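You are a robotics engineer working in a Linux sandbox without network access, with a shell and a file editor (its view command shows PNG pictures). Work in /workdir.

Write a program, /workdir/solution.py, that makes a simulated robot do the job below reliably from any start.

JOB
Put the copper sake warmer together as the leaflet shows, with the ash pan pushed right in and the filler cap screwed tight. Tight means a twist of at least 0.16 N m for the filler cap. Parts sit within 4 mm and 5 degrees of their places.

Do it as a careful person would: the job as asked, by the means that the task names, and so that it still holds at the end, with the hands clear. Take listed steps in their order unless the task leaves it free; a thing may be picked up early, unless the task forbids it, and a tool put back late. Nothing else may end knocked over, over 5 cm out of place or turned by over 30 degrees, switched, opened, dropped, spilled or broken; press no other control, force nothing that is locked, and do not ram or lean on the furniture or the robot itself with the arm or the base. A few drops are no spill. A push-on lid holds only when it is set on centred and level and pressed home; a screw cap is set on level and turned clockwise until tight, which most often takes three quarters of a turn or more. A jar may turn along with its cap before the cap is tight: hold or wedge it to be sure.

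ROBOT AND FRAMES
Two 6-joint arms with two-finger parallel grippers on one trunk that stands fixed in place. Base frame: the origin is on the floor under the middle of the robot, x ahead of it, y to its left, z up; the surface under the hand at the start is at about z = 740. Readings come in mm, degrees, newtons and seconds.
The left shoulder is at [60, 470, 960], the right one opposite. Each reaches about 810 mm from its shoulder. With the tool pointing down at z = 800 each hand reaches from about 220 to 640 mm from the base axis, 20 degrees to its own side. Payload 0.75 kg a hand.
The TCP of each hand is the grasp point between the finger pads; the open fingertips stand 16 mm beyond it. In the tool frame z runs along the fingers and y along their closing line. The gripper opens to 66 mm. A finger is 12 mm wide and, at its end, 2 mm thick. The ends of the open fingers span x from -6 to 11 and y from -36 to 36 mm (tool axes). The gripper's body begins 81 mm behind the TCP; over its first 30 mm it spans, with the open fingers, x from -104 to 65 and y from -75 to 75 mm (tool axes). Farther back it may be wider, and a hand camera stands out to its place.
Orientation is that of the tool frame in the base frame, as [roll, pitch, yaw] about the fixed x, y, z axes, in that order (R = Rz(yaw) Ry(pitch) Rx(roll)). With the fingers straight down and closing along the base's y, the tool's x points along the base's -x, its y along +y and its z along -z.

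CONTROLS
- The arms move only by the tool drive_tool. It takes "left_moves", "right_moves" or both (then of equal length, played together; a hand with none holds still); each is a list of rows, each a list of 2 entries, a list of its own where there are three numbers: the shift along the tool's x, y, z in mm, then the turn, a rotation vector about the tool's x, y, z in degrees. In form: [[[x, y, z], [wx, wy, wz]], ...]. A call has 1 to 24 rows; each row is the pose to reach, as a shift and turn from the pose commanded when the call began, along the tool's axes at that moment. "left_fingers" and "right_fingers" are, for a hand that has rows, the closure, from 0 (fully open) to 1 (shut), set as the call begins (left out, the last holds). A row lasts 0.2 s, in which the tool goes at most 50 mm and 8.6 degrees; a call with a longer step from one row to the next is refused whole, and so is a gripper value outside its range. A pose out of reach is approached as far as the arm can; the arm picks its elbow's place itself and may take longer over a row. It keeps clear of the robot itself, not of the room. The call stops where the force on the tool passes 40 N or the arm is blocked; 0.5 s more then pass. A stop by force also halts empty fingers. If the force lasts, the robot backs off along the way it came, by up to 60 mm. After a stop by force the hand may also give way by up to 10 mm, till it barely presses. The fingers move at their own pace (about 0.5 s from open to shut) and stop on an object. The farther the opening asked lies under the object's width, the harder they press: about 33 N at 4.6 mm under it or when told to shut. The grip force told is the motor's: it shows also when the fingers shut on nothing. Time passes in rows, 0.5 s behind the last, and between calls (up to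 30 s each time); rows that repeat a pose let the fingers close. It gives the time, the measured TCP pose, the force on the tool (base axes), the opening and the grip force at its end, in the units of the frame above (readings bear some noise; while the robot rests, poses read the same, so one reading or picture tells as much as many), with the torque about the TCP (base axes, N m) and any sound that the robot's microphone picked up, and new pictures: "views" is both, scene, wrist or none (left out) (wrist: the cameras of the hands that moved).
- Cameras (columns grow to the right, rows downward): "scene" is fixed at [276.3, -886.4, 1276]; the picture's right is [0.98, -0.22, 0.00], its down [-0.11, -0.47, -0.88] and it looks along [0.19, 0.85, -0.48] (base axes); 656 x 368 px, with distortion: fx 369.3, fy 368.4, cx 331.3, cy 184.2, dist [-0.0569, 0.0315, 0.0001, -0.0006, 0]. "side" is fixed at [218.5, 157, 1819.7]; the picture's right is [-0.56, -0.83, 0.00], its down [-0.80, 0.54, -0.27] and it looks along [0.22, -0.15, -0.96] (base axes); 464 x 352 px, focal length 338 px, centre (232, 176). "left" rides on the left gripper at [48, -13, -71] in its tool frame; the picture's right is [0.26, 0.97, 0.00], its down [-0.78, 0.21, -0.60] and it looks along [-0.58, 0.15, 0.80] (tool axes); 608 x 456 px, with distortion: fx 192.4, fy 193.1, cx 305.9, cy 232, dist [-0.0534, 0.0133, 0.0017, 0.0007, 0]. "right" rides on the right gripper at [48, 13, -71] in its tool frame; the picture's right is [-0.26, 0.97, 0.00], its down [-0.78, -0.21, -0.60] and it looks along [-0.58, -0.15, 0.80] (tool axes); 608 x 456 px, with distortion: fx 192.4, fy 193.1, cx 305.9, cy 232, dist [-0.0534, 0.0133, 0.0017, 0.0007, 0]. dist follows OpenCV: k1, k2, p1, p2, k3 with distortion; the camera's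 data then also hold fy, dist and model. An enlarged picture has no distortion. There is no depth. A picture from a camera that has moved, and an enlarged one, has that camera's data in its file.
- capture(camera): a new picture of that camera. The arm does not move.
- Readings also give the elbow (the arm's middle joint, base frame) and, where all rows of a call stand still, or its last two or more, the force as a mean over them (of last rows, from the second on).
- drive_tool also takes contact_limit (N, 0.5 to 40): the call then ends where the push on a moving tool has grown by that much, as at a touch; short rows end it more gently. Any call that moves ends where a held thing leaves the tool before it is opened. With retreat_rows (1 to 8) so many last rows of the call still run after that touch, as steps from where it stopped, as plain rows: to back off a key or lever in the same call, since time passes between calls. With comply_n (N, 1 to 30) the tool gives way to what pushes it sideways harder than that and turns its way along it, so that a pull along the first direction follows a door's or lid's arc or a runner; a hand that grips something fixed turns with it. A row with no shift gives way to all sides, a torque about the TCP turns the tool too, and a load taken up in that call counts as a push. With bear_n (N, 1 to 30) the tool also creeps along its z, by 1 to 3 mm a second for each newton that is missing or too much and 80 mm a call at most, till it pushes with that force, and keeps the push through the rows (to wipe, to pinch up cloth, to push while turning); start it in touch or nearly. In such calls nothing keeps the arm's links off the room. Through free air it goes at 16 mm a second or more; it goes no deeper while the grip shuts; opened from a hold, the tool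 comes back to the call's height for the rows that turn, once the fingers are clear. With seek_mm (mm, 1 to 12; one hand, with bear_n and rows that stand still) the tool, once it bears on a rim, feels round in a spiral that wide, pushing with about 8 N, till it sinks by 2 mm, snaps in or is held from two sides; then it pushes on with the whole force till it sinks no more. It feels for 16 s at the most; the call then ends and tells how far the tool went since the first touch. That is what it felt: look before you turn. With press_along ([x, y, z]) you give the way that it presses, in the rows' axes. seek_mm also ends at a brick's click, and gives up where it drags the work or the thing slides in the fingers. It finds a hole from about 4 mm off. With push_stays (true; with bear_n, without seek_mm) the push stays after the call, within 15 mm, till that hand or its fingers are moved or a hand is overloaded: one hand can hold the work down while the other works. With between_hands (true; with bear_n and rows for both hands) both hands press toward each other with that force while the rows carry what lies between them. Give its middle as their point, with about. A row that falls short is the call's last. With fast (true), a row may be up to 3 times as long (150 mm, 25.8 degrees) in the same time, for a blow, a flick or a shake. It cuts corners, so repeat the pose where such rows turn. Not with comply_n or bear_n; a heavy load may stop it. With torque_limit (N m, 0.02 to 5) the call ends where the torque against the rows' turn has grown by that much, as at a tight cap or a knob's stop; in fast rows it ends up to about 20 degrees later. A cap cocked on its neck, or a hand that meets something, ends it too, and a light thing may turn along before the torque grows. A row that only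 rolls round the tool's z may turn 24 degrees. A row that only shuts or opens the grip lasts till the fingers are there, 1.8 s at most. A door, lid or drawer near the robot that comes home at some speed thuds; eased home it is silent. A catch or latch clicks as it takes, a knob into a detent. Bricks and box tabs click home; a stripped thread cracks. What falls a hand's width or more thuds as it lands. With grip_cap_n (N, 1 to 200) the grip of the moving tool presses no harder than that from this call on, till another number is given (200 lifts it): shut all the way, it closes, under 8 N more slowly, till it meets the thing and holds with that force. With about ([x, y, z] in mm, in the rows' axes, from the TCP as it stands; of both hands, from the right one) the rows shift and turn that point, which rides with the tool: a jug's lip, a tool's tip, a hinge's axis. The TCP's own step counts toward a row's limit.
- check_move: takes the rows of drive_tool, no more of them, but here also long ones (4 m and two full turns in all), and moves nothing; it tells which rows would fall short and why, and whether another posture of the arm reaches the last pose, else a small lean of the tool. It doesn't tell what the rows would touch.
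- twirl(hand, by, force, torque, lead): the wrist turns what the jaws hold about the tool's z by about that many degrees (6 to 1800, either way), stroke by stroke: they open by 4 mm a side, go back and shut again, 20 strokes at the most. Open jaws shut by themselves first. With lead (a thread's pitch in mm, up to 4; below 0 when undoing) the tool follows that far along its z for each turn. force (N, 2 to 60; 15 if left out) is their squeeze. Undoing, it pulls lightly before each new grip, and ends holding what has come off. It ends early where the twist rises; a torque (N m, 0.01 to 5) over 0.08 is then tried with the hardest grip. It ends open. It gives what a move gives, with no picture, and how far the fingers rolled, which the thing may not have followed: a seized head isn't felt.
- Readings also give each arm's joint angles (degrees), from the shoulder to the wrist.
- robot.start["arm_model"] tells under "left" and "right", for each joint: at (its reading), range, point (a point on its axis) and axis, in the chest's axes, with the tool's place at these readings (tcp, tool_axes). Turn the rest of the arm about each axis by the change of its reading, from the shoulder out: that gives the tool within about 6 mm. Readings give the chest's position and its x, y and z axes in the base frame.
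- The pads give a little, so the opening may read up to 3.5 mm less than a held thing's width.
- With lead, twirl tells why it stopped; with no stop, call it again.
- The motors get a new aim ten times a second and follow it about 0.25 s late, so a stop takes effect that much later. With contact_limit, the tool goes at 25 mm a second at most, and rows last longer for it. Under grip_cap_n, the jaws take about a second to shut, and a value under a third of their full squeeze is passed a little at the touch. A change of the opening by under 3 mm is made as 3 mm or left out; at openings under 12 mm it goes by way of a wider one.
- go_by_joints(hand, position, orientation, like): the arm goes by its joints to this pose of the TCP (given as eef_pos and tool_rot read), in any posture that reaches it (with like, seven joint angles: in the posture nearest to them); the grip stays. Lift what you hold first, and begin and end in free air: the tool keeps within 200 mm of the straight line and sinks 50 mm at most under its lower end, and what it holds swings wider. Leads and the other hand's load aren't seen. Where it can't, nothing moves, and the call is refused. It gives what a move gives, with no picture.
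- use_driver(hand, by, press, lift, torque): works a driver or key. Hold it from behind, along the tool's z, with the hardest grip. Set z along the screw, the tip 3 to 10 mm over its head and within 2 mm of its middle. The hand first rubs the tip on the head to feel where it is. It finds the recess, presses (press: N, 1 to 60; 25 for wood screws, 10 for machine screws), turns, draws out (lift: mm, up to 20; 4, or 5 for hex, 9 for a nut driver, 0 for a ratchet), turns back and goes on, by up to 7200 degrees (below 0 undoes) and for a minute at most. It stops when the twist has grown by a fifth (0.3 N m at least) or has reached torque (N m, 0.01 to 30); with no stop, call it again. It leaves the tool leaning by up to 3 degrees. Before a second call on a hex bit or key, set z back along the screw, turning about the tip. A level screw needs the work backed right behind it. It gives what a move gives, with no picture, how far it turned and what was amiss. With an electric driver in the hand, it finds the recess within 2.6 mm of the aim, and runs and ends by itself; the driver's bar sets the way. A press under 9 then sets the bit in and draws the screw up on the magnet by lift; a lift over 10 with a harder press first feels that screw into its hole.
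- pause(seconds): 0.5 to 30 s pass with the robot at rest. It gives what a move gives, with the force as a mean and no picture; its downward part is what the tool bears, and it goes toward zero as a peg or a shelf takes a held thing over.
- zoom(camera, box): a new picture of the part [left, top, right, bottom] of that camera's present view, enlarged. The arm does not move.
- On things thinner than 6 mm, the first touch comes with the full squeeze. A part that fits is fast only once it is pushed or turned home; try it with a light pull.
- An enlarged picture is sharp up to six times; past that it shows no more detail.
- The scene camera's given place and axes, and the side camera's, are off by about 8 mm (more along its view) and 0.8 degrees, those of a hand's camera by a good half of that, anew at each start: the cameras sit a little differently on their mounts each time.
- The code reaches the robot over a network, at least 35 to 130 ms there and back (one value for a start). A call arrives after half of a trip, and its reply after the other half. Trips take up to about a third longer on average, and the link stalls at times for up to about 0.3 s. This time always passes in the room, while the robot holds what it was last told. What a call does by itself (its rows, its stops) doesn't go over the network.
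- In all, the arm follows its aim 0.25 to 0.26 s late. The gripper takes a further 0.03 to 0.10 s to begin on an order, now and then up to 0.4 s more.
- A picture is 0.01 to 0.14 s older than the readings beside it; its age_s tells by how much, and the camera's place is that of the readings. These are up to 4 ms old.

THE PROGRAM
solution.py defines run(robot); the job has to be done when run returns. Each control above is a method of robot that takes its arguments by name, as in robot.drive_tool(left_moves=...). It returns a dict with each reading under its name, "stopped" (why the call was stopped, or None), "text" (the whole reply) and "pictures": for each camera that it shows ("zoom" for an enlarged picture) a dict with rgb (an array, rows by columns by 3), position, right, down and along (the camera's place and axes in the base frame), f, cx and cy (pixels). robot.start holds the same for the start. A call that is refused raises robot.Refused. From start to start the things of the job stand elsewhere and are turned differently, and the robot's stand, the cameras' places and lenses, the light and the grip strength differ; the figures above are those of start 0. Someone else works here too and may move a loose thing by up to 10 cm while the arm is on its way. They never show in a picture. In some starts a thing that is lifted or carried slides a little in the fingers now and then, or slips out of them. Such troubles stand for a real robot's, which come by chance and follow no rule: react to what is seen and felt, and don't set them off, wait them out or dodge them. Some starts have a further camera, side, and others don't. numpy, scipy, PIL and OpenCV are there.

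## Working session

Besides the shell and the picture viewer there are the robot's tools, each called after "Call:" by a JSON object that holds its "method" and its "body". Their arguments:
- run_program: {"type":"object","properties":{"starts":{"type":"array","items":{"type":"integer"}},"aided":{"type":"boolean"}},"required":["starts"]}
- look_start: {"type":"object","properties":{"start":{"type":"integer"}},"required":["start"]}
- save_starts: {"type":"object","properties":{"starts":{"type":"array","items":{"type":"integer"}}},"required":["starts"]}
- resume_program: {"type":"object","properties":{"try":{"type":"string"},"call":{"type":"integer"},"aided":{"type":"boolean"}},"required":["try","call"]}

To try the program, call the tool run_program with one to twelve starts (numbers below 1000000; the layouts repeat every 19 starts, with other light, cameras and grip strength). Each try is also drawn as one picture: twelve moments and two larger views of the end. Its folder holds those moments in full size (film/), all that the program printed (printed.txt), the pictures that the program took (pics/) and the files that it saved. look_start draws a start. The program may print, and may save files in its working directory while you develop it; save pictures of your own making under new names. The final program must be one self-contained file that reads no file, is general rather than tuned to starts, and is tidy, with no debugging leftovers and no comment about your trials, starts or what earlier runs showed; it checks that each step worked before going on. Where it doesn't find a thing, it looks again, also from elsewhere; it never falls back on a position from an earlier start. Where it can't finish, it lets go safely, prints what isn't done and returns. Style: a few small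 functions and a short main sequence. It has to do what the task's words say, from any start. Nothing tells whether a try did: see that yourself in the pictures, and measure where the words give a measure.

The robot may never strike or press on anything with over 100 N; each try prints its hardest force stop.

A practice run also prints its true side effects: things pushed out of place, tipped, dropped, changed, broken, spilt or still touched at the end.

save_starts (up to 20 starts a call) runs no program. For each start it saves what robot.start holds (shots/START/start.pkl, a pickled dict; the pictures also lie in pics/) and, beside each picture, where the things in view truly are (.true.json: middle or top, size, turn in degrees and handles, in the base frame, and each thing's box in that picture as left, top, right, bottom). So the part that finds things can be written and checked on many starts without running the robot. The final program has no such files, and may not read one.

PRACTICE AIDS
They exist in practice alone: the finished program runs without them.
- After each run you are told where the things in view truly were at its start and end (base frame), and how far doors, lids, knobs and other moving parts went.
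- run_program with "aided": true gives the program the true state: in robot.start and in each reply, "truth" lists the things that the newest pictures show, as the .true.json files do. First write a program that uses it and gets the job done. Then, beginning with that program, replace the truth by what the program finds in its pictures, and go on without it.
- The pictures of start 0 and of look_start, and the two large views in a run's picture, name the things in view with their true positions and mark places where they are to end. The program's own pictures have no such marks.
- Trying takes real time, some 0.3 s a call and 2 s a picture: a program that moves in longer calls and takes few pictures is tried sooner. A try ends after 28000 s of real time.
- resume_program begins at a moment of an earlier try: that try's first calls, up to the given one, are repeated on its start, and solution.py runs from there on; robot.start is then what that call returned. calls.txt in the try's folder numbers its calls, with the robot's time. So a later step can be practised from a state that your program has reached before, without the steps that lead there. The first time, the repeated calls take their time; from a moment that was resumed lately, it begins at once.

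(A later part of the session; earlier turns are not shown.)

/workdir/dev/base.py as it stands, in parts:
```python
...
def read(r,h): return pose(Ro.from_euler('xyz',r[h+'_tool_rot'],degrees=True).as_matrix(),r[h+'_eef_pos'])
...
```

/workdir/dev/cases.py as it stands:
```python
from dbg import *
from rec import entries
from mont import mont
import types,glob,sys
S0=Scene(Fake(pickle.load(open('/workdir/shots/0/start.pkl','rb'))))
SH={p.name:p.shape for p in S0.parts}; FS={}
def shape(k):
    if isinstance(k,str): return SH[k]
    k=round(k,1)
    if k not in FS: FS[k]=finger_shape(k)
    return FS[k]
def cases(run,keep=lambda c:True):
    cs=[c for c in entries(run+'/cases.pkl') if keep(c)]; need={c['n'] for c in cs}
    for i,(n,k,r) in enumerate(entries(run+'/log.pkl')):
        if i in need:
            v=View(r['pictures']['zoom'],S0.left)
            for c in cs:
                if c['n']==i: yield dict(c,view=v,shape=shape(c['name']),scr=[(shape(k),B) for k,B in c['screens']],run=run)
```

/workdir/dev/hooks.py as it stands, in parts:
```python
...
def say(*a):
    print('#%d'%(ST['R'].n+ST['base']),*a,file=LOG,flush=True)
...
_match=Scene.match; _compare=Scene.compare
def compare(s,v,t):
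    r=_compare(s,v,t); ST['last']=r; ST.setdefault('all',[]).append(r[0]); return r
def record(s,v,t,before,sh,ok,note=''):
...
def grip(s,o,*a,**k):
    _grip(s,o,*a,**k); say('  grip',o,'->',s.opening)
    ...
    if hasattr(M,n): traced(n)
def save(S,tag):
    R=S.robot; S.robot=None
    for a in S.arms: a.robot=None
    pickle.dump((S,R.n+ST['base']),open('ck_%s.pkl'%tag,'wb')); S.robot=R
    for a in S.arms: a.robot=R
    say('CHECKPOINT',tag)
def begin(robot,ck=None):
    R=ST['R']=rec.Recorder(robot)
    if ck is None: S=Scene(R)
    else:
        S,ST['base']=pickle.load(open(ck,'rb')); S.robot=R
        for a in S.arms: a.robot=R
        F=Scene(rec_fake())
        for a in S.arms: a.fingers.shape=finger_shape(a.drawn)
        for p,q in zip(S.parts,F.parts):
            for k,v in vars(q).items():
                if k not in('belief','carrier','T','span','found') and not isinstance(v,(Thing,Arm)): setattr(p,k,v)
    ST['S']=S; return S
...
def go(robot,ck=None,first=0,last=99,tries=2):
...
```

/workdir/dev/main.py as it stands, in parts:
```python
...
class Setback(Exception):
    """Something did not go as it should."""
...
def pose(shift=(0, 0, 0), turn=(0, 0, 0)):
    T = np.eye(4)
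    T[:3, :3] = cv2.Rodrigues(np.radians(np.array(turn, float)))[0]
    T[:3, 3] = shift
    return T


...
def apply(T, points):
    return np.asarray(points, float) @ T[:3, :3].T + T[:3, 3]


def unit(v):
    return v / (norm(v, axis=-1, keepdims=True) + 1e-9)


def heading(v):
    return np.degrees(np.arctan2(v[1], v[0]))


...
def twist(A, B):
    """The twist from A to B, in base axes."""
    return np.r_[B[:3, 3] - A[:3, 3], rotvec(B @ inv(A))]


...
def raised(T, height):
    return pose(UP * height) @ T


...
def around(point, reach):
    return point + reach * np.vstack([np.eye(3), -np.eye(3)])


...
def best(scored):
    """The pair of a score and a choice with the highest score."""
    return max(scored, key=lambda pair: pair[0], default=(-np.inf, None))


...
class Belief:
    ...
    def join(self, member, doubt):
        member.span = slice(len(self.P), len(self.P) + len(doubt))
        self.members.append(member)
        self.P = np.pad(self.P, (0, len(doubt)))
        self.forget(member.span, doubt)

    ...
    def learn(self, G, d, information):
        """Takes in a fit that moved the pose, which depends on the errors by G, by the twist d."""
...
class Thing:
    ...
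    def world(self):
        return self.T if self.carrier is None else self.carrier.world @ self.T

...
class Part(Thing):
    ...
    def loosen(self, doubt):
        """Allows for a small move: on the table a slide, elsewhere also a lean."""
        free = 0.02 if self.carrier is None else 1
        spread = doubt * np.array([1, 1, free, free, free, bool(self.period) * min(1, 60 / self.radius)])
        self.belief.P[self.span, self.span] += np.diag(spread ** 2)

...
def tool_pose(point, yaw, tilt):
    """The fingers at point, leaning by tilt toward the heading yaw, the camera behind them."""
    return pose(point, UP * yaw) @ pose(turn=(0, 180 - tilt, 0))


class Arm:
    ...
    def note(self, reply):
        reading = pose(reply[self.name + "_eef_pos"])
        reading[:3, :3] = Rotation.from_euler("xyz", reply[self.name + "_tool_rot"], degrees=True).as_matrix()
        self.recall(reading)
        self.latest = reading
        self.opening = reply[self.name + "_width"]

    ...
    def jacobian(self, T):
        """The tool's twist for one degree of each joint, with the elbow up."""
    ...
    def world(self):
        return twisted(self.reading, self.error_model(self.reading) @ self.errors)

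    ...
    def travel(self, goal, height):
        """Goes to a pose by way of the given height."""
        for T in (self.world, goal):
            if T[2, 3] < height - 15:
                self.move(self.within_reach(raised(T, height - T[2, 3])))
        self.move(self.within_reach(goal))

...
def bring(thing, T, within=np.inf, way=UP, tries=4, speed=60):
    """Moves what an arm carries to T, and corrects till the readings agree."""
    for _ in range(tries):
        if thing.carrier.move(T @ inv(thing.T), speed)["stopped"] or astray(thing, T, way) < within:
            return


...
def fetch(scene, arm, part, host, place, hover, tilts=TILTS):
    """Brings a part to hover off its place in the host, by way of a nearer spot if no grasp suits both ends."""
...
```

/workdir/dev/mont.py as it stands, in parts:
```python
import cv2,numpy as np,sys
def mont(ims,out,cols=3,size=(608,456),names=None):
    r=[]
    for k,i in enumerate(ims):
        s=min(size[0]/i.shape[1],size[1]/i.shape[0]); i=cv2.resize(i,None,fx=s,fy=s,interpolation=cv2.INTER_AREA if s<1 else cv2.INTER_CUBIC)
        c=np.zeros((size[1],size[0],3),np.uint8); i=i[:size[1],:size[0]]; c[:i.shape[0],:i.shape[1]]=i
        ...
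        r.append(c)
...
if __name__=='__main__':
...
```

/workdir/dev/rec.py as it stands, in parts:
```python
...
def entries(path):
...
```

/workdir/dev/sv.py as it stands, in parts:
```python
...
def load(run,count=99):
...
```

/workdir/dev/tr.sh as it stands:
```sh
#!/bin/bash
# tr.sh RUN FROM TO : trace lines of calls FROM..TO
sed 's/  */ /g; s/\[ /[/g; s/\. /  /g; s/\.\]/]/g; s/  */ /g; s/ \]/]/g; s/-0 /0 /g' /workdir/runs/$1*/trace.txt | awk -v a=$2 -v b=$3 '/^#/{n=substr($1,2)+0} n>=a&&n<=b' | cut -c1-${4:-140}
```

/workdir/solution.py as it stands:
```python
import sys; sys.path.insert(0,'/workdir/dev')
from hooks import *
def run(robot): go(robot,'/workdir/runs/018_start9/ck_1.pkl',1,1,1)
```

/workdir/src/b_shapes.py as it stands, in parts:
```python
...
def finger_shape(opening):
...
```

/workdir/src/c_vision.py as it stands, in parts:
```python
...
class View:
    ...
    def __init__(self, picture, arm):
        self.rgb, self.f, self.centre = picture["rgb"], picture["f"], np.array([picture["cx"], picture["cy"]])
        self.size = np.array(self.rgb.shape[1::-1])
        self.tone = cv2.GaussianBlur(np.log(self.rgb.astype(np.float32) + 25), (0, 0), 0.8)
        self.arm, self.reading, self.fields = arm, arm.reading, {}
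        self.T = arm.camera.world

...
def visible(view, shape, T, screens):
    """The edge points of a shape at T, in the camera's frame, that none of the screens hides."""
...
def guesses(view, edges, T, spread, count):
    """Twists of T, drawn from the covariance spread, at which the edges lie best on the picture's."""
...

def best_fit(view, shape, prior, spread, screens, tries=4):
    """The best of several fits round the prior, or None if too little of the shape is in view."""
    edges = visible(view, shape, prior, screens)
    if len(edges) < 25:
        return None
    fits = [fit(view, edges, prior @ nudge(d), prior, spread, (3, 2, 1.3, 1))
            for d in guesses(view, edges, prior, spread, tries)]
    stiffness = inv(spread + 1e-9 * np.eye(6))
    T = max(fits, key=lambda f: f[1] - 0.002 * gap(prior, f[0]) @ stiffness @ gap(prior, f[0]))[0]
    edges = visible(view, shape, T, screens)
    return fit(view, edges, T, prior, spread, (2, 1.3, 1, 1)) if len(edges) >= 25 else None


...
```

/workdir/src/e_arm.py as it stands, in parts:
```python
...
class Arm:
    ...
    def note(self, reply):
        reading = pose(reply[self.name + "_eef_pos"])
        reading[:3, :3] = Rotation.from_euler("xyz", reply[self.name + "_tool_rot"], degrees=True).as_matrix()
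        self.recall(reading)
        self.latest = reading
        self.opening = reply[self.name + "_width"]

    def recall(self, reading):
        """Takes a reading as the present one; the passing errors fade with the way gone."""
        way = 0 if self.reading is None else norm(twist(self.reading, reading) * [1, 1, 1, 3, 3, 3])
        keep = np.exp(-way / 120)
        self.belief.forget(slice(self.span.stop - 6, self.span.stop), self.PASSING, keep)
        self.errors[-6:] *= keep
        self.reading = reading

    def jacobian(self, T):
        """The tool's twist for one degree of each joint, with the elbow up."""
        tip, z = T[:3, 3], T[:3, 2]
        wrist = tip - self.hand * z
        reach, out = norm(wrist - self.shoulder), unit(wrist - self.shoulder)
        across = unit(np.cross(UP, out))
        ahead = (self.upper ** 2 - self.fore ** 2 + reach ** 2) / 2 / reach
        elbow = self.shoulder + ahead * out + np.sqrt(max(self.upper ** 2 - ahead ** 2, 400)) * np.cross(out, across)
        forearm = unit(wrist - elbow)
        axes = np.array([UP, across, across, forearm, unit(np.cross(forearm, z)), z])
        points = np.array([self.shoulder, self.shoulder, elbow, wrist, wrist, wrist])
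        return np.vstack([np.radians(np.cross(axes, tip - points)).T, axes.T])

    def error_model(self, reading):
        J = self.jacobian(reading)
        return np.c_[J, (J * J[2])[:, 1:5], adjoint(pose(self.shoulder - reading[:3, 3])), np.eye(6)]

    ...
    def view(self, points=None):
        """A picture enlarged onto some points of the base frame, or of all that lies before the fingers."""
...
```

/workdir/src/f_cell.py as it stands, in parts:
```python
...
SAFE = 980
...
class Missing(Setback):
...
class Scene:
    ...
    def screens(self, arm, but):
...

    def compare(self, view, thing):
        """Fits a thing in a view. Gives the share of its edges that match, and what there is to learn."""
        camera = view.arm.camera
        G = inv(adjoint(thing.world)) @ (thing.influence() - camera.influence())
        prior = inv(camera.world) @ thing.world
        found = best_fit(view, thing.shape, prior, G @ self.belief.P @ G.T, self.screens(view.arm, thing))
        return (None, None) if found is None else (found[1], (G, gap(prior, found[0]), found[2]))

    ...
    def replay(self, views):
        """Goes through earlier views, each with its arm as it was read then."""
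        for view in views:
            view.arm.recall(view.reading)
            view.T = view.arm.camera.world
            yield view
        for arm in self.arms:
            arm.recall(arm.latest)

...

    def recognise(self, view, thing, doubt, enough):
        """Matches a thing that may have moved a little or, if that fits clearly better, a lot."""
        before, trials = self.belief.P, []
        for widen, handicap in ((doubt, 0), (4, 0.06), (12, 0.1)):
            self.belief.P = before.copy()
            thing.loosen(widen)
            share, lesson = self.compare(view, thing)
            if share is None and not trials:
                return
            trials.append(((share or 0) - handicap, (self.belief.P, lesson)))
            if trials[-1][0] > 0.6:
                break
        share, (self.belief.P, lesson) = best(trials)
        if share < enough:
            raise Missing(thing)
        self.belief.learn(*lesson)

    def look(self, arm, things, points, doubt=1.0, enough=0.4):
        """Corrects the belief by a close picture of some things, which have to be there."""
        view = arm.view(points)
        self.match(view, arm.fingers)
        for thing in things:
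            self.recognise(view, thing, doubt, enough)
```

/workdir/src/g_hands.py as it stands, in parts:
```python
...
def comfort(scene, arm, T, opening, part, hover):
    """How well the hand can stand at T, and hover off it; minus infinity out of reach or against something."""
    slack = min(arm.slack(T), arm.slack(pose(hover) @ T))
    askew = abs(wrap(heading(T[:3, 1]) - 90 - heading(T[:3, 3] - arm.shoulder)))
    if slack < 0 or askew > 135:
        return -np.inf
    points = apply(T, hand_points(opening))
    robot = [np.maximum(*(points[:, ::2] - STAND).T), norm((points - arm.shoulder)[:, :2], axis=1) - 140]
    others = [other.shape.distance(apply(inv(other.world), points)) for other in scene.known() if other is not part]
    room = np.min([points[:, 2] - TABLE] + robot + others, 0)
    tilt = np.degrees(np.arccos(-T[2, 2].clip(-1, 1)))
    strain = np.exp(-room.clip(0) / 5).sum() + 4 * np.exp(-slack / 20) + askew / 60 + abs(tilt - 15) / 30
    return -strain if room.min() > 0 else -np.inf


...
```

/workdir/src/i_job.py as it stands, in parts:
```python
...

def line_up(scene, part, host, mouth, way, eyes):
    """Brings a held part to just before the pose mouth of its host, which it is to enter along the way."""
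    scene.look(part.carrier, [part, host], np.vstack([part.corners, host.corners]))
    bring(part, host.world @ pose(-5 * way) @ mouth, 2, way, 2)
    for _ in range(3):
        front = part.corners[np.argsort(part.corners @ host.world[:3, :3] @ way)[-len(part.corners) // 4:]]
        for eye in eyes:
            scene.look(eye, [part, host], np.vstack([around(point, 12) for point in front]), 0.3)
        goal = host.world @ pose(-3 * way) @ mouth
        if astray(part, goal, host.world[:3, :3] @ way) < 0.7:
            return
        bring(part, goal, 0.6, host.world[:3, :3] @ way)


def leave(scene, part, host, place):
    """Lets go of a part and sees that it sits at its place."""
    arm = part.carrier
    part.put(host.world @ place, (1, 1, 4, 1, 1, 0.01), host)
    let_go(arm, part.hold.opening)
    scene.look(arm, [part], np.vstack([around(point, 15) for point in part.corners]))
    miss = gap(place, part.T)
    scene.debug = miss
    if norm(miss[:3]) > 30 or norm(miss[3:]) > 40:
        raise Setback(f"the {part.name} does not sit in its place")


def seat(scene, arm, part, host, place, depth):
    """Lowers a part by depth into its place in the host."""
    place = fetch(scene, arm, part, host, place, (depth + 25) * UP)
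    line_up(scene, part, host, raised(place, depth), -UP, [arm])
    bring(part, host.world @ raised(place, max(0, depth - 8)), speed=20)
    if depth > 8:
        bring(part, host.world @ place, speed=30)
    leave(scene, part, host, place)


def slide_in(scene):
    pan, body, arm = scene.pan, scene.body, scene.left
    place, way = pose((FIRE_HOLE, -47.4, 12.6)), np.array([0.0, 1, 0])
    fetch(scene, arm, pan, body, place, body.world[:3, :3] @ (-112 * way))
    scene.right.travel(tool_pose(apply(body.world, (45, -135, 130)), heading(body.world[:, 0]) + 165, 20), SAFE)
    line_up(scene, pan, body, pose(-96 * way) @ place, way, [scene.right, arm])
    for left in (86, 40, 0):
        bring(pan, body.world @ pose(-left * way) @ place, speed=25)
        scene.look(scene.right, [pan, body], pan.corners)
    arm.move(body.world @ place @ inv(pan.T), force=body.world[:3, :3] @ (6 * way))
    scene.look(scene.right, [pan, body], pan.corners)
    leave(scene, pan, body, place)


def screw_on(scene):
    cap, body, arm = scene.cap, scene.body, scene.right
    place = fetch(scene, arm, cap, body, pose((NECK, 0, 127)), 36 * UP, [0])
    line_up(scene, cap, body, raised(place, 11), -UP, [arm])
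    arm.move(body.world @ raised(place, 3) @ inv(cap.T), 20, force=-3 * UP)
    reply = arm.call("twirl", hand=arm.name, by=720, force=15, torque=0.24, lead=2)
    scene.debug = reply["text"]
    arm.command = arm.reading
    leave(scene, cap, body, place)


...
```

```bash
cd /workdir; dev/tr.sh 019 149 999 | grep -v '^ '| head -70; python3 dev/mont.py /tmp/m.jpg 3 $(ls runs/019_start9/ov/*.jpg | tail -6)
```

```text
#149 slide_in
#149 take left ash pan tilt30 hd90
#150 grip 34 -> 33.9
#151 mv l [17 415 -39] miss [-2.7 1.5 -1.7 -1.2 0.3 -0.2] F [10 0 0] w33.9 
#152 mv l [3 -1 -142] miss [0.2 -1.6 1.1 -0.2 0.3 0.1] F [2 0 6] w33.9 
#153 see l ash pan 0.74 n368 [0.1 0.2 0.7 0.4 0.1 -0.4]
#154 mv l [1 2 -42] miss [-1.1 1.1 -0.9 0.4 0 0.2] F [-4 -1 2] w33.9 
#155 see l ash pan 0.26/0.58/0.44 n183 [-1.1 13.6 4.4 1.1 0.2 1.4]
#156 mv l [14 -2 4] miss [3.6 -0.1 2.3 -0.1 -0.2 -0.3] F [-7 1 2] w33.9 
#157 see l ash pan 0.58/0.68 n237 [1.3 -2.6 2.3 0.6 -0.1 -1]
#158 mv l [-7 0 -0] miss [-2.2 0.8 -0.9 0 0.5 0.7] F [8 0 -6] w33.9 
#159 see l ash pan 0.74 n251 [0 -0.3 0.7 0.3 0 0]
#160 mv l [2 -1 -31] miss [2.2 -0.7 1.1 0.2 -0.3 -0.2] F [-5 -1 5] w33.9 
#161 mv l [-2 1 -1] miss [-0.5 -1.3 -1 0.1 -0.3 -0.6] F [3 -1 5] w33.9 
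#162 mv l [0 1 1] miss [1.8 0.8 0.4 -0.2 -0.2 0.5] F [0 0 -9] w33.9 
#163 grip 0 -> 15.4
#164 mv l [0 0 60] miss [1.4 3.6 -4.2 0.6 -0.4 0.6] F [5 1 -7] w15.4 
#165 see l ash pan 0.75 n168 [0.1 -0.2 1.9 0.6 -0.6 -0.8]
#165 carry ash pan
#166 mv l [0 0 98] miss [-2.9 0.4 -0.8 -0.1 0.5 -0] F [2 -1 -10] w15.4 
#167 mv l [-121 -315 1] miss [-0.5 3.1 -5.1 1.2 -0.4 0.2] F [-3 9 -1] w15.4 
#168 mv l [0 -3 -138] miss [3.6 -2.6 3.1 -0.1 -0.1 -0.4] F [-3 3 3] w15.4 
#169 mv r [16 237 -35] miss [1.3 -0.5 -3.8 -0.9 0.2 0.1] F [-6 -6 -2] w29.4 
#170 mv r [15 238 -31] miss [0.6 0.8 -3.6 -0.5 -0.1 0.1] F [-7 -12 -4] w29.4 
#170 mv r [33 475 -70] miss [0.6 0.8 -3.6 -0.5 -0.1 0.1] F [-7 -12 -4] w29.4 
#171 mv r [-1 -1 -106] miss [1 -1.1 1.5 -0.1 0.1 -0.2] F [0 2 4] w29.4 
#171 line_up ash pan body
#172 see l ash pan 0.66 n169 [0.2 0 0.1 0.3 0 -0.3]
#172 see l body 0.56/0.56/0.72 n30 [1.8 -4.3 -0.8 -0.1 -0.1 -3]
#173 mv l [9 7 -4] miss [-3.2 0 -2.1 -0.1 0.2 -0.1] F [0 -3 2] w15.4 
#174 mv l [3 0 2] miss [-0.2 -0.6 -0.8 0.4 -0.1 -0.9] F [-1 -1 -8] w15.4 
#175 see r ash pan 0.73 n348 [-0.4 6.8 2.4 1.4 0 0.5]
#175 see r body hidden
#176 see l ash pan 0.69 n161 [0 -0.3 0.2 -0.1 -0.3 -0.2]
#176 see l body hidden
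#177 mv l [-3 -4 0] miss [3.2 0.6 1.3 0.1 -0.4 -0.3] F [0 5 3] w15.4 
#178 mv l [-3 -1 -1] miss [-0.7 0.8 -0.5 -0.3 0.3 1.1] F [1 -1 3] w15.4 
#179 mv l [1 -1 1] miss [-0.5 1.1 -0.9 -0.1 0.2 0.9] F [-2 5 3] w15.4 
#180 mv l [0 -1 1] miss [0.5 0.6 -0.2 0.3 -0.1 -0.1] F [0 -2 -7] w15.4 
#181 see r ash pan 0.64 n364 [-0.4 0.4 1.2 0.9 0.1 -0.2]
#181 see r body 0.81 n32 [-2 -0.1 0.6 -0.1 0 0.6]
#182 see l ash pan 0.71 n169 [0.3 0.1 0.1 0.2 -0.2 -0.2]
#182 see l body hidden
#183 mv l [-2 -1 1] miss [0.3 -0.5 0.3 0 0 -0.2] F [0 0 -8] w15.4 
#184 mv l [0 1 -0] miss [-2.1 3.4 -2.1 0.4 0.3 -0.1] F [0 1 -3] w15.4 
#185 mv l [2 -3 2] miss [-0.1 1.3 -1.6 0.3 0.1 0.4] F [-2 5 3] w15.4 
#186 mv l [0 -1 2] miss [-1 2.1 -2 0.4 0.1 -0] F [4 -9 -8] w15.4 
#187 see r ash pan 0.66 n377 [-0.6 0.1 1.3 0.4 0.1 0.1]
#187 see r body 0.70 n36 [-1.1 0.4 0.2 0 0 0.1]
#188 see l ash pan 0.69 n169 [0.3 0.1 -0.2 0.1 -0.1 -0]
#188 see l body hidden
#189 mv l [1 -2 1] miss [-0.2 1.3 -0.5 0.2 0.2 0.3] F [-1 1 -7] w15.4 
#190 mv l [0 -1 0] miss [-0.9 -1.4 0.3 -0.2 0 -0.3] F [-1 -1 -8] w15.4 
#191 mv l [1 1 -0] miss [-1 -1.4 0.4 -0.2 0.1 -0.3] F [-4 4 -5] w15.4 
#192 mv l [1 1 -0] miss [-0.9 -1 0.2 -0.1 0 -0.3] F [0 -1 3] w15.4 
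#193 mv l [13 -3 -0] miss [-13 1.6 -4.8 0.8 0.8 -0.8] F [-16 16 7] w15.4 
#194 see r ash pan 0.65 n394 [-0.2 0.1 2.5 1.7 0 0.5]
#194 see r body 0.80 n36 [-2.2 1.2 0.1 0 0 0.2]
#195 mv l [59 -13 3] miss [-9.9 -5.1 -4.2 1.4 0.4 -2.4] F [-17 10 4] w15.7 
#196 see r ash pan 0.68 n209 [-2.5 -0.8 -2 1.1 -0.6 -1.2]
#196 see r body 0.11/0.21/0.17 n53 NO
#196 SETBACK the body is not where it was
#196 File "/workdir/dev/main.py", line 825, in look
main.Missing: the body is not where it was
```

View /tmp/m.jpg

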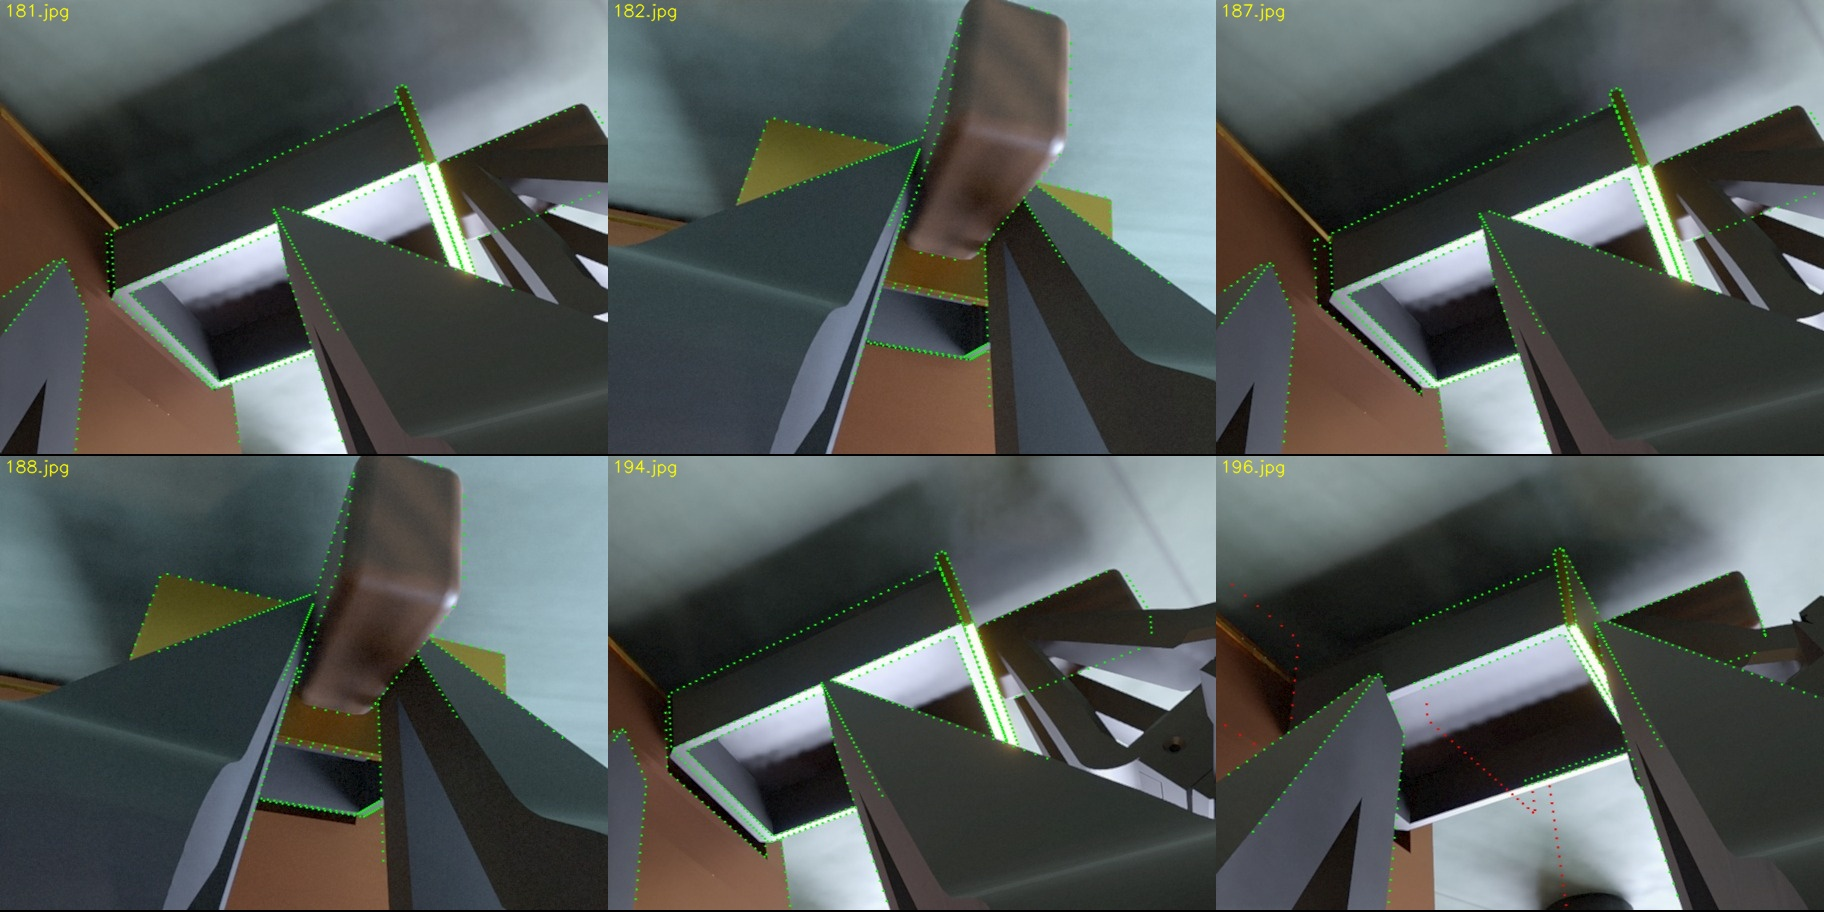

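```bash
cd /workdir; printf 'def run(robot): pass\n' > solution.py; sed -n '150,160p' runs/019_start9/calls.txt | cut -c1-150; python3 - <<'E'
import sys; sys.path.insert(0,'/workdir/dev')
from rec import entries
for i,(n,k,r) in enumerate(entries('/workdir/runs/019_start9/log.pkl')):
    if n=='drive_tool' and i<20: print(149+i,r['left_eef_pos'],r['left_joint angles'],r['left_wrist_torque'],r['left_elbow'])
E
```

```text
150 258.1 s drive_tool
151 262.5 s drive_tool
152 264.6 s drive_tool
153 264.7 s zoom
154 266.6 s drive_tool
155 266.6 s zoom
156 268.2 s drive_tool
157 268.3 s zoom
158 269.6 s drive_tool
159 269.6 s zoom
160 271.7 s drive_tool
150 [404.5, 23.8, 1021.2] [54.5, 32.6, 0.0, 51.3, -6.2, 80.6, 22.6] [-0.12, -0.14, 0.0] [182.9, 296.9, 1181.0]
151 [422.8, 445.7, 980.9] [2.7, -14.7, 0.0, 127.1, 3.7, 36.1, -4.0] [-0.08, 0.32, 0.02] [41.1, 471.1, 1265.1]
152 [427.2, 442.5, 840.3] [4.3, 5.3, 0.0, 138.7, 0.5, 4.4, -0.3] [-0.05, 0.33, 0.06] [147.0, 463.9, 1253.0]
154 [420.1, 446.3, 792.1] [3.5, 14.4, 0.0, 140.0, -6.4, -4.0, 5.1] [-0.09, -0.29, 0.08] [192.1, 462.0, 1236.1]
156 [436.9, 444.3, 798.4] [3.8, 14.9, 0.0, 137.2, -3.1, -3.0, 2.9] [0.04, -0.36, -0.05] [194.1, 461.1, 1235.0]
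158 [428.0, 444.7, 796.9] [3.8, 14.2, 0.0, 139.1, -1.6, -4.2, 1.2] [0.06, 0.34, -0.07] [190.9, 461.1, 1236.1]
160 [432.9, 443.3, 766.8] [3.9, 21.3, 0.0, 138.6, -1.3, -11.9, 0.3] [0.02, 0.32, 0.03] [224.2, 459.0, 1218.2]
161 [430.4, 442.7, 764.6] [3.9, 21.7, 0.0, 139.1, -2.4, -12.8, 1.1] [0.06, 0.33, 0.04] [226.2, 459.0, 1216.9]
162 [432.5, 444.8, 765.9] [3.7, 21.5, 0.0, 138.6, -1.6, -12.1, 1.2] [0.02, -0.02, -0.05] [225.1, 459.1, 1216.9]
163 [432.8, 444.3, 766.3] [3.7, 21.4, 0.0, 138.6, -2.4, -12.1, 1.9] [-0.01, -0.07, 0.08] [225.1, 459.1, 1216.9]
164 [432.2, 447.8, 821.8] [3.3, 9.5, 0.0, 138.7, -14.5, -0.4, 13.8] [0.0, 0.14, 0.02] [167.8, 463.8, 1246.1]
166 [429.6, 447.8, 920.9] [3.2, -7.5, 0.0, 133.4, 1.3, 21.6, -2.0] [-0.05, -0.32, 0.05] [80.2, 469.1, 1264.9]
167 [303.0, 129.3, 913.4] [65.0, 6.8, 0.0, 116.6, -35.3, 41.3, 72.1] [-0.29, 0.1, -0.11] [99.8, 384.0, 1251.0]
168 [309.5, 123.2, 778.1] [64.2, 26.6, 0.0, 120.4, -64.6, 24.0, 105.8] [0.26, -0.04, 0.26] [142.1, 301.0, 1202.2]
```

Call:
{"method": "resume_program", "body": {"try": "019_start9", "call": 153}}

```text
start 9: the program ran to its end; ended at 265 s after 0 calls; force stops 0; side effects: none; picture: runs/020_start9/film.png
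truly, at the start (base frame, mm): copper warmer body middle [570.0, -40.0, 809.0], turned -89.0 degrees; ash pan middle [446.0, 184.0, 755.0], turned -87.0 degrees; iron fire pot middle [544.0, 289.0, 778.0], turned -88.0 degrees; charcoal briquette middle [418.0, 310.0, 763.0], turned -64.0 degrees; snack grill middle [643.0, 192.0, 772.0], turned -3.0 degrees; bath cover middle [504.0, -390.0, 757.0], turned -94.0 degrees; tin beaker middle [630.0, -258.0, 798.0], turned -92.0 degrees; beaker lid middle [368.0, -43.0, 754.0], turned -89.0 degrees; tin beaker middle [643.0, -327.0, 798.0], turned -97.0 degrees; beaker lid middle [453.0, -188.0, 754.0], turned -101.0 degrees; sake thermometer middle [629.0, 354.0, 786.0], turned -90.0 degrees; filler cap middle [421.0, 61.0, 749.0], turned -90.0 degrees
truly, at the end (base frame, mm): copper warmer body middle [469.0, -17.0, 809.0], turned -106.0 degrees; ash pan middle [472.0, 440.0, 755.0], turned -94.0 degrees; iron fire pot middle [544.0, 289.0, 778.0], turned -88.0 degrees; charcoal briquette middle [418.0, 310.0, 763.0], turned -64.0 degrees; snack grill middle [643.0, 192.0, 772.0], turned -3.0 degrees; bath cover middle [504.0, -390.0, 757.0], turned -94.0 degrees; tin beaker middle [630.0, -258.0, 798.0], turned -92.0 degrees; beaker lid middle [283.0, -98.0, 754.0], turned -89.0 degrees; tin beaker middle [643.0, -327.0, 798.0], turned -97.0 degrees; beaker lid middle [464.0, -239.0, 754.0], turned -101.0 degrees; sake thermometer middle [629.0, 354.0, 786.0], turned -90.0 degrees; filler cap middle [324.0, -159.0, 749.0], turned -105.0 degrees
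```

Call:
{"method": "resume_program", "body": {"try": "019_start9", "call": 159}}

```text
start 9: the program ran to its end; ended at 270 s after 0 calls; force stops 0; side effects: none; picture: runs/021_start9/film.png
truly, at the start (base frame, mm): copper warmer body middle [570.0, -40.0, 809.0], turned -89.0 degrees; ash pan middle [446.0, 184.0, 755.0], turned -87.0 degrees; iron fire pot middle [544.0, 289.0, 778.0], turned -88.0 degrees; charcoal briquette middle [418.0, 310.0, 763.0], turned -64.0 degrees; snack grill middle [643.0, 192.0, 772.0], turned -3.0 degrees; bath cover middle [504.0, -390.0, 757.0], turned -94.0 degrees; tin beaker middle [630.0, -258.0, 798.0], turned -92.0 degrees; beaker lid middle [368.0, -43.0, 754.0], turned -89.0 degrees; tin beaker middle [643.0, -327.0, 798.0], turned -97.0 degrees; beaker lid middle [453.0, -188.0, 754.0], turned -101.0 degrees; sake thermometer middle [629.0, 354.0, 786.0], turned -90.0 degrees; filler cap middle [421.0, 61.0, 749.0], turned -90.0 degrees
truly, at the end (base frame, mm): copper warmer body middle [469.0, -17.0, 809.0], turned -106.0 degrees; ash pan middle [472.0, 440.0, 755.0], turned -94.0 degrees; iron fire pot middle [544.0, 289.0, 778.0], turned -88.0 degrees; charcoal briquette middle [418.0, 310.0, 763.0], turned -64.0 degrees; snack grill middle [643.0, 192.0, 772.0], turned -3.0 degrees; bath cover middle [504.0, -390.0, 757.0], turned -94.0 degrees; tin beaker middle [630.0, -258.0, 798.0], turned -92.0 degrees; beaker lid middle [283.0, -98.0, 754.0], turned -89.0 degrees; tin beaker middle [643.0, -327.0, 798.0], turned -97.0 degrees; beaker lid middle [464.0, -239.0, 754.0], turned -101.0 degrees; sake thermometer middle [629.0, 354.0, 786.0], turned -90.0 degrees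; filler cap middle [324.0, -159.0, 749.0], turned -105.0 degrees
```

```bash
cd /workdir; python3 - <<'E'
import sys,glob; sys.path.insert(0,'/workdir/dev')
from cases import *
st=pickle.load(open('shots/0/start.pkl','rb'))
for a in('left','right'):
    m=st['arm_model'][a]; print(a,m['range']); print(np.array(m['axis']).round(2).tolist(),m['at'])
rows=[]
for run in glob.glob('runs/01[4-9]*'):
    for n,k,r in entries(run+'/log.pkl'):
        if n=='drive_tool':
            for arm in S0.arms:
                if arm.name+'_moves' in k:
                    arm.note(r); J=arm.jacobian(arm.reading)[3:]; q=r[arm.name+'_joint angles']
                    across,fore,ax=J[:,1],J[:,3],J[:,4]
                    rows.append((arm.name=='left',q[4],q[5],np.degrees(np.arctan2(np.cross(across,ax)@fore,across@ax)),np.degrees(np.arccos(fore@J[:,5]))))
rows=np.array(rows)
for l in(1,0):
    R=rows[rows[:,0]==l]; R=R[np.argsort(R[:,1])]; print(R[np.linspace(0,len(R)-1,7).astype(int)].round(0)[:,1:].tolist()); print(np.percentile(R[:,2],[0,5,25,50,75,95,100]))
E
```

```text
left [[-175.0, 175.0], [-104.0, 70.0], [0.0, 0.0], [2.0, 178.0], [-175.0, 175.0], [-105.0, 126.0], [-175.0, 175.0]]
[[0.0, 0.0, -1.0], [0.79, 0.62, 0.0], [0.0, 0.0, 0.0], [0.79, 0.62, 0.0], [-0.62, 0.78, 0.03], [0.79, 0.62, -0.0], [0.01, -0.01, 1.0]] [51.74, 15.39, 0.0, 76.44, 0.02, 89.02, 51.41]
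right [[-175.0, 175.0], [-104.0, 70.0], [0.0, 0.0], [2.0, 178.0], [-175.0, 175.0], [-105.0, 126.0], [-175.0, 175.0]]
[[0.0, 0.0, 1.0], [-0.77, 0.64, 0.0], [0.0, 0.0, 0.0], [-0.77, 0.64, 0.0], [0.64, 0.77, 0.03], [-0.77, 0.64, 0.0], [-0.01, -0.01, -1.0]] [50.06, 5.37, 0.0, 82.73, 0.01, 92.75, 49.83]
[[-95.0, 23.0, 95.0, 23.0], [-52.0, 24.0, 52.0, 24.0], [-13.0, 45.0, 13.0, 45.0], [-6.0, 81.0, 6.0, 81.0], [-1.0, -12.0, -179.0, 12.0], [4.0, 34.0, -4.0, 34.0], [20.0, 10.0, -20.0, 10.0]]
[-12.8   -4.27  22.82  43.05  63.    86.6   97.7 ]
[[-46.0, 3.0, -48.0, 3.0], [-4.0, 51.0, -4.0, 51.0], [-3.0, 21.0, -2.0, 21.0], [-2.0, 26.0, -2.0, 26.0], [-0.0, 85.0, -0.0, 85.0], [12.0, 44.0, 12.0, 43.0], [28.0, 52.0, 28.0, 52.0]]
[ 3.3  18.64 28.53 45.5  59.6  87.4  98.3 ]
```

```bash
cd /workdir; python3 - <<'E'
p='src/e_arm.py'; s=open(p).read()
s=s.replace('''        self.recall(reading)
        self.latest = reading
''','''        self.latest = reading, -np.sign(self.shoulder[1]) * reply[self.name + "_joint angles"][4]
        self.recall(*self.latest)
''')
s=s.replace("def recall(self, reading):","def recall(self, reading, roll):")
s=s.replace('"""Takes a reading as the present one; the passing errors fade with the way gone."""','"""Takes a tool pose and a forearm roll as the present ones; the passing errors fade with the way gone."""')
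s=s.replace('''        self.reading = reading

    def jacobian''','''        self.reading, self.roll = reading, roll

    def jacobian''')
a=s.index('    def jacobian'); b=s.index('    def error_model')
s=s[:a]+'''    def limbs(self, T):
        """The elbow, which is up, the wrist, and the axis across the arm."""
        wrist = T[:3, 3] - self.hand * T[:3, 2]
        reach, out = norm(wrist - self.shoulder), unit(wrist - self.shoulder)
        across = unit(np.cross(UP, out))
        ahead = (self.upper ** 2 - self.fore ** 2 + reach ** 2) / 2 / reach
        rise = np.sqrt(max(self.upper ** 2 - ahead ** 2, 400))
        return self.shoulder + ahead * out + rise * np.cross(out, across), wrist, across

    def bend(self, T):
        """The sine of the wrist's least bend on the way down to T."""
        elbow, wrist, across = self.limbs(T)
        axis = np.cross(unit(wrist - elbow), T[:3, 2])
        return norm(axis - min(0, axis @ across) * across)

    def jacobian(self, T):
        """The tool's twist for one degree of each joint."""
        elbow, wrist, across = self.limbs(T)
        forearm = unit(wrist - elbow)
        hinge, now = np.cross(forearm, T[:3, 2]), pose(turn=forearm * self.roll)[:3, :3] @ across
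        axes = np.array([UP, across, across, forearm, unit(hinge * np.sign(hinge @ now) + 0.05 * now), T[:3, 2]])
        points = np.array([self.shoulder, self.shoulder, elbow, wrist, wrist, wrist])
        return np.vstack([np.radians(np.cross(axes, T[:3, 3] - points)).T, axes.T])

'''+s[b:]
open(p,'w').write(s)
p='src/c_vision.py'; s=open(p).read()
s=s.replace("arm, arm.reading, {}","arm, arm.latest, {}")
open(p,'w').write(s)
p='src/f_cell.py'; s=open(p).read()
s=s.replace("view.arm.recall(view.reading)","view.arm.recall(*view.reading)").replace("arm.recall(arm.latest)","arm.recall(*arm.latest)")
open(p,'w').write(s)
p='src/g_hands.py'; s=open(p).read()
s=s.replace('''    return -strain if room.min() > 0 else -np.inf''','''    return -strain - 3 * np.exp(-arm.bend(T) / 0.15) if room.min() > 0 else -np.inf''')
open(p,'w').write(s)
E
cat > dev/jt.py <<'E'
"""Per-joint aims and results of a run's drive calls: python jt.py RUN ARM FROM TO [base]"""
from cases import *
def joint_log(run,name):
    arm=getattr(S0,name); cmd=None; out=[]
    for i,(n,k,r) in enumerate(entries(glob.glob('/workdir/runs/%s*'%run)[0]+'/log.pkl')):
        if name+'_eef_pos' not in r: continue
        before=arm.reading; arm.note(r)
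        if cmd is None: cmd=arm.reading; continue
        if n=='drive_tool' and name+'_moves' in k:
            row=k[name+'_moves'][-1]; new=cmd@pose(*row); J=arm.jacobian(arm.reading)
            out.append((i,solve(J,twist(cmd,new)),solve(J,twist(before,arm.reading)),solve(J,twist(arm.reading,new)),J,r,len(k[name+'_moves']))); cmd=new
            if r['stopped']: cmd=arm.reading
    return out
if __name__=='__main__':
    base=int(sys.argv[5]) if len(sys.argv)>5 else 0
    for i,a,m,lead,J,r,n in joint_log(sys.argv[1],sys.argv[2]):
        if int(sys.argv[3])<=i+base<=int(sys.argv[4]): print(i+base,' | '.join('%5.2f %5.2f %5.2f'%(a[j],m[j],lead[j]) for j in range(5)),'F2 %.2f'%(0.3+.056*abs(J[2,1])))
E
cd dev; python3 jt.py 019 left 168 193 149
```

```text
168  0.62  0.85  0.06 | 23.48 23.17 -0.71 | -1.54 -2.12  0.08 | 45.99 44.39 -1.46 | -10.46 -10.29  0.03 F2 0.71
173  2.82  2.29  0.59 |  0.07  0.06 -0.87 |  1.77  1.40  0.68 |  2.67  3.62 -2.54 | -2.95 -3.08  0.13 F2 0.71
174  0.37  0.34  0.63 | -1.43  0.00 -2.30 | -1.09 -0.42  0.00 | -1.05 -0.69 -2.89 |  0.48  0.06  0.54 F2 0.71
177 -1.13 -0.52  0.00 |  1.82  0.31 -0.74 | -1.71 -1.66 -0.08 | -5.96 -4.99 -3.37 |  1.81  1.85  0.64 F2 0.72
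178 -0.41 -0.41  0.02 |  0.11  0.11 -0.75 |  0.74  0.04  0.63 | -0.76 -1.33 -2.74 |  0.03  0.18  0.49 F2 0.71
179  0.26 -0.01  0.29 | -0.22  0.09 -1.05 | -0.35  0.01  0.26 |  0.77  0.38 -2.35 | -0.29  0.08  0.11 F2 0.71
180  0.05  0.07  0.27 | -1.22 -0.03 -2.24 | -0.37 -0.06 -0.04 |  0.27  0.35 -2.47 | -0.23 -0.04 -0.09 F2 0.71
183  0.05  0.07  0.24 | -0.11 -0.13 -2.19 | -0.77 -0.78 -0.05 | -4.70 -4.54 -2.55 |  0.80  0.42  0.41 F2 0.71
184 -0.25 -0.04  0.03 |  0.75 -0.00 -1.47 |  0.76  0.62  0.11 |  0.28  0.07 -2.36 |  0.12 -0.01  0.55 F2 0.71
185 -0.01 -0.01  0.03 |  0.71  0.27 -1.01 | -0.79 -0.64 -0.05 | -0.24 -0.26 -2.27 |  0.15  0.41  0.29 F2 0.71
186 -0.00 -0.05  0.08 | -1.44 -0.05 -2.41 |  0.88  0.25  0.58 |  0.29  0.38 -2.39 | -0.32 -0.12  0.08 F2 0.71
189  0.50  0.35  0.22 | -0.10 -0.09 -2.41 | -1.16 -0.46 -0.13 | -1.95 -2.22 -2.11 | -0.15 -0.00 -0.02 F2 0.71
190 -0.26 -0.23  0.20 |  0.01 -0.03 -2.35 | -0.05 -0.04 -0.15 |  0.68  0.71 -2.18 | -0.12 -0.31  0.14 F2 0.72
191  0.25  0.04  0.41 |  0.65 -0.02 -1.68 | -0.03 -0.05 -0.13 | -0.36 -0.38 -2.14 |  0.32  0.01  0.46 F2 0.72
192  0.13  0.02  0.51 |  0.78  0.01 -0.91 |  0.55  0.04  0.38 |  0.24  0.09 -1.97 |  0.16  0.01  0.62 F2 0.71
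193  1.63  0.16  1.98 |  1.00  1.02 -0.91 | -2.63 -1.00 -1.24 | -2.09 -2.26 -1.69 |  0.11  0.22  0.53 F2 0.72
```

```bash
cd /workdir; python3 - <<'E'
p='src/c_vision.py'; s=open(p).read()
s=s.replace('''def best_fit(view, shape, prior, spread, screens, tries=4):
    """The best of several fits round the prior, or None if too little of the shape is in view."""
    edges = visible(view, shape, prior, screens)
    if len(edges) < 25:''','''def best_fit(view, shape, prior, spread, screens, least=25):
    """The best of several fits round the prior, or None if too few of the shape's edge points are in view."""
    edges = visible(view, shape, prior, screens)
    if len(edges) < least:''').replace("guesses(view, edges, prior, spread, tries)","guesses(view, edges, prior, spread, 4)").replace("if len(edges) >= 25 else None","if len(edges) >= least else None")
open(p,'w').write(s)
p='src/f_cell.py'; s=open(p).read()
s=s.replace("def compare(self, view, thing):","def compare(self, view, thing, least=25):").replace("self.screens(view.arm, thing))","self.screens(view.arm, thing), least)")
a=s.index('    def recognise'); b=s.index('    def look(self')
s=s[:a]+'''    def recognise(self, view, thing, doubt, enough):
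        """Matches a thing that may have moved a little or, if much of it shows and fits clearly better, a lot."""
        before, trials = self.belief.P, []
        for widen, least, handicap in ((doubt, 25, 0), (4, 80, 0.06), (12, 80, 0.1)):
            self.belief.P = before.copy()
            thing.loosen(widen)
            share, lesson = self.compare(view, thing, least)
            if share is not None:
                trials.append((share - handicap, (self.belief.P, lesson)))
            if share is None or share > 0.6:
                break
        share, choice = best(trials)
        self.belief.P = choice[0] if share >= enough else before
        if share >= enough:
            self.belief.learn(*choice[1])
        elif len(trials) > 1:
            raise Missing(thing)

'''+s[b:]
open(p,'w').write(s)

p='src/i_job.py'; s=open(p).read()
a=s.index('def line_up'); b=s.index('def leave')
s=s[:a]+'''def nose(part, way):
    """The part's foremost corners along the way; of a round part, their middle."""
    ahead = part.shape.corners @ way
    corners = part.shape.corners[ahead > ahead.max() - 1.5]
    return corners if part.period else corners.mean(0, keepdims=True)


def shortfall(part, host, goal, way):
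    """How far the nose of a part lies beside its goal in the host, and how far short of it."""
    miss = apply(goal, nose(part, way)) - apply(inv(host.world) @ part.world, nose(part, way))
    return norm(miss - np.outer(miss @ way, way), axis=1).max(), (miss @ way).mean()


def line_up(scene, part, host, mouth, way, eyes, within):
    """Steps a held part up to the pose mouth of its host, looking before each step."""
    for step in range(10):
        for eye in eyes:
            scene.look(eye, [part, host], apply(host.world @ mouth, part.shape.corners), 0.3)
        beside, short = shortfall(part, host, mouth, way)
        if beside < within + 0.06 * step and short < 5:
            return
        bring(part, host.world @ pose(-max(2.5, short * 0.4) * way) @ mouth, speed=30)


def enter(scene, part, host, mouth, way, eyes, lead_in, within):
    """Gets the nose of a held part into its opening, backing off and trying again where it meets the rim."""
    for _ in range(8):
        line_up(scene, part, host, mouth @ lead_in[0], way, eyes, within)
        for move in lead_in[1:]:
            bring(part, host.world @ mouth @ move, speed=15)
        if shortfall(part, host, mouth, way)[1] < -0.5 * lead_in[-1][:3, 3] @ way:
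            return
        bring(part, host.world @ pose(-7 * way) @ mouth @ lead_in[0], speed=30)
    raise Setback(f"the {part.name} does not go in")


'''+s[b:]
a=s.index('def seat'); b=s.index('def screw_on')
s=s[:a]+'''def seat(scene, arm, part, host, place, depth):
    """Lowers a part by depth into its place in the host."""
    place = fetch(scene, arm, part, host, place, (depth + 25) * UP)
    scene.look(arm, [part, host], np.vstack([part.corners, host.corners]))
    enter(scene, part, host, raised(place, depth), -UP, [arm], [pose(), pose(-7 * UP)], 0.6)
    bring(part, host.world @ raised(place, -1), speed=30)
    leave(scene, part, host, place)


def slide_in(scene):
    """Puts the ash pan into its slot with one corner first, under the eye of the other hand."""
    pan, body, arm, eye = scene.pan, scene.body, scene.left, scene.right
    place, way = pose((FIRE_HOLE, -47.4, 12.6)), np.array([0.0, 1, 0])
    fetch(scene, arm, pan, body, place, body.world[:3, :3] @ (-112 * way + 60 * UP))
    eye.grip(66)
    eye.travel(tool_pose(apply(body.world, (35, -130, 120)), heading(body.world[:, 0]) + 160, 30), SAFE)
    scene.look(eye, [body], apply(body.world, around((FIRE_HOLE, -70, 40), 70)))
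    tip = pose((0, 73.5, 12.4))
    lead_in = [tip @ pose(shift, turn) @ inv(tip) for shift, turn in (
        ((-3.5, -4, -3.5), (-6, 0, 5)), ((-3.5, 1, -3.5), (-6, 0, 5)), ((5, 7, 4), (-6, 0, 5)), ((0, 16, 0), (0, 0, 0)))]
    bring(pan, body.world @ pose(-106 * way) @ place @ lead_in[0])
    enter(scene, pan, body, pose(-96 * way) @ place, way, [eye, arm], lead_in, 1.5)
    for left in (40, 0):
        bring(pan, body.world @ pose(-left * way) @ place, speed=25)
        scene.look(eye, [pan, body], pan.corners)
    arm.move(body.world @ place @ inv(pan.T), force=body.world[:3, :3] @ (4 * way))
    scene.look(eye, [pan, body], pan.corners)
    leave(scene, pan, body, place)


'''+s[b:]
s=s.replace("line_up(scene, cap, body, raised(place, 11), -UP, [arm])","line_up(scene, cap, body, raised(place, 11), -UP, [arm], 0.6)")
open(p,'w').write(s)
p='dev/hooks.py'; s=open(p).read()
s=s.replace("def compare(s,v,t):\n    r=_compare(s,v,t);","def compare(s,v,t,*a):\n    r=_compare(s,v,t,*a);")
s=s.replace("def save(S,tag):","""_short=M.shortfall
def shortfall(*a):
    r=_short(*a); say('  off %.1f short %.1f'%r); return r
M.shortfall=shortfall
def save(S,tag):""")
s=s.replace("        for a in S.arms: a.fingers.shape=finger_shape(a.drawn)\n","        for a in S.arms: a.fingers.shape=finger_shape(a.drawn); a.note(robot.start)\n")
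open(p,'w').write(s)
E
cat > dev/sol.sh <<'E'
#!/bin/bash
# sol.sh CKRUN FIRST LAST TRIES  |  sol.sh - LAST TRIES
if [ "$1" = "-" ]; then C="go(robot,last=$2,tries=$3)"; else D=$(ls -d /workdir/runs/$1*|head -1); C="go(robot,'$D/ck_$2.pkl',$2,$3,$4)"; grep -h "CHECKPOINT $2\$" $D/trace.txt; fi
printf "import sys; sys.path.insert(0,'/workdir/dev')\nfrom hooks import *\ndef run(robot): $C\n" > /workdir/solution.py
E
chmod +x dev/sol.sh; dev/sol.sh 018 1 2 1; cd dev; python3 -c "import hooks" ; rm -f trace.txt cases.pkl
```

```text
#149 CHECKPOINT 1
```

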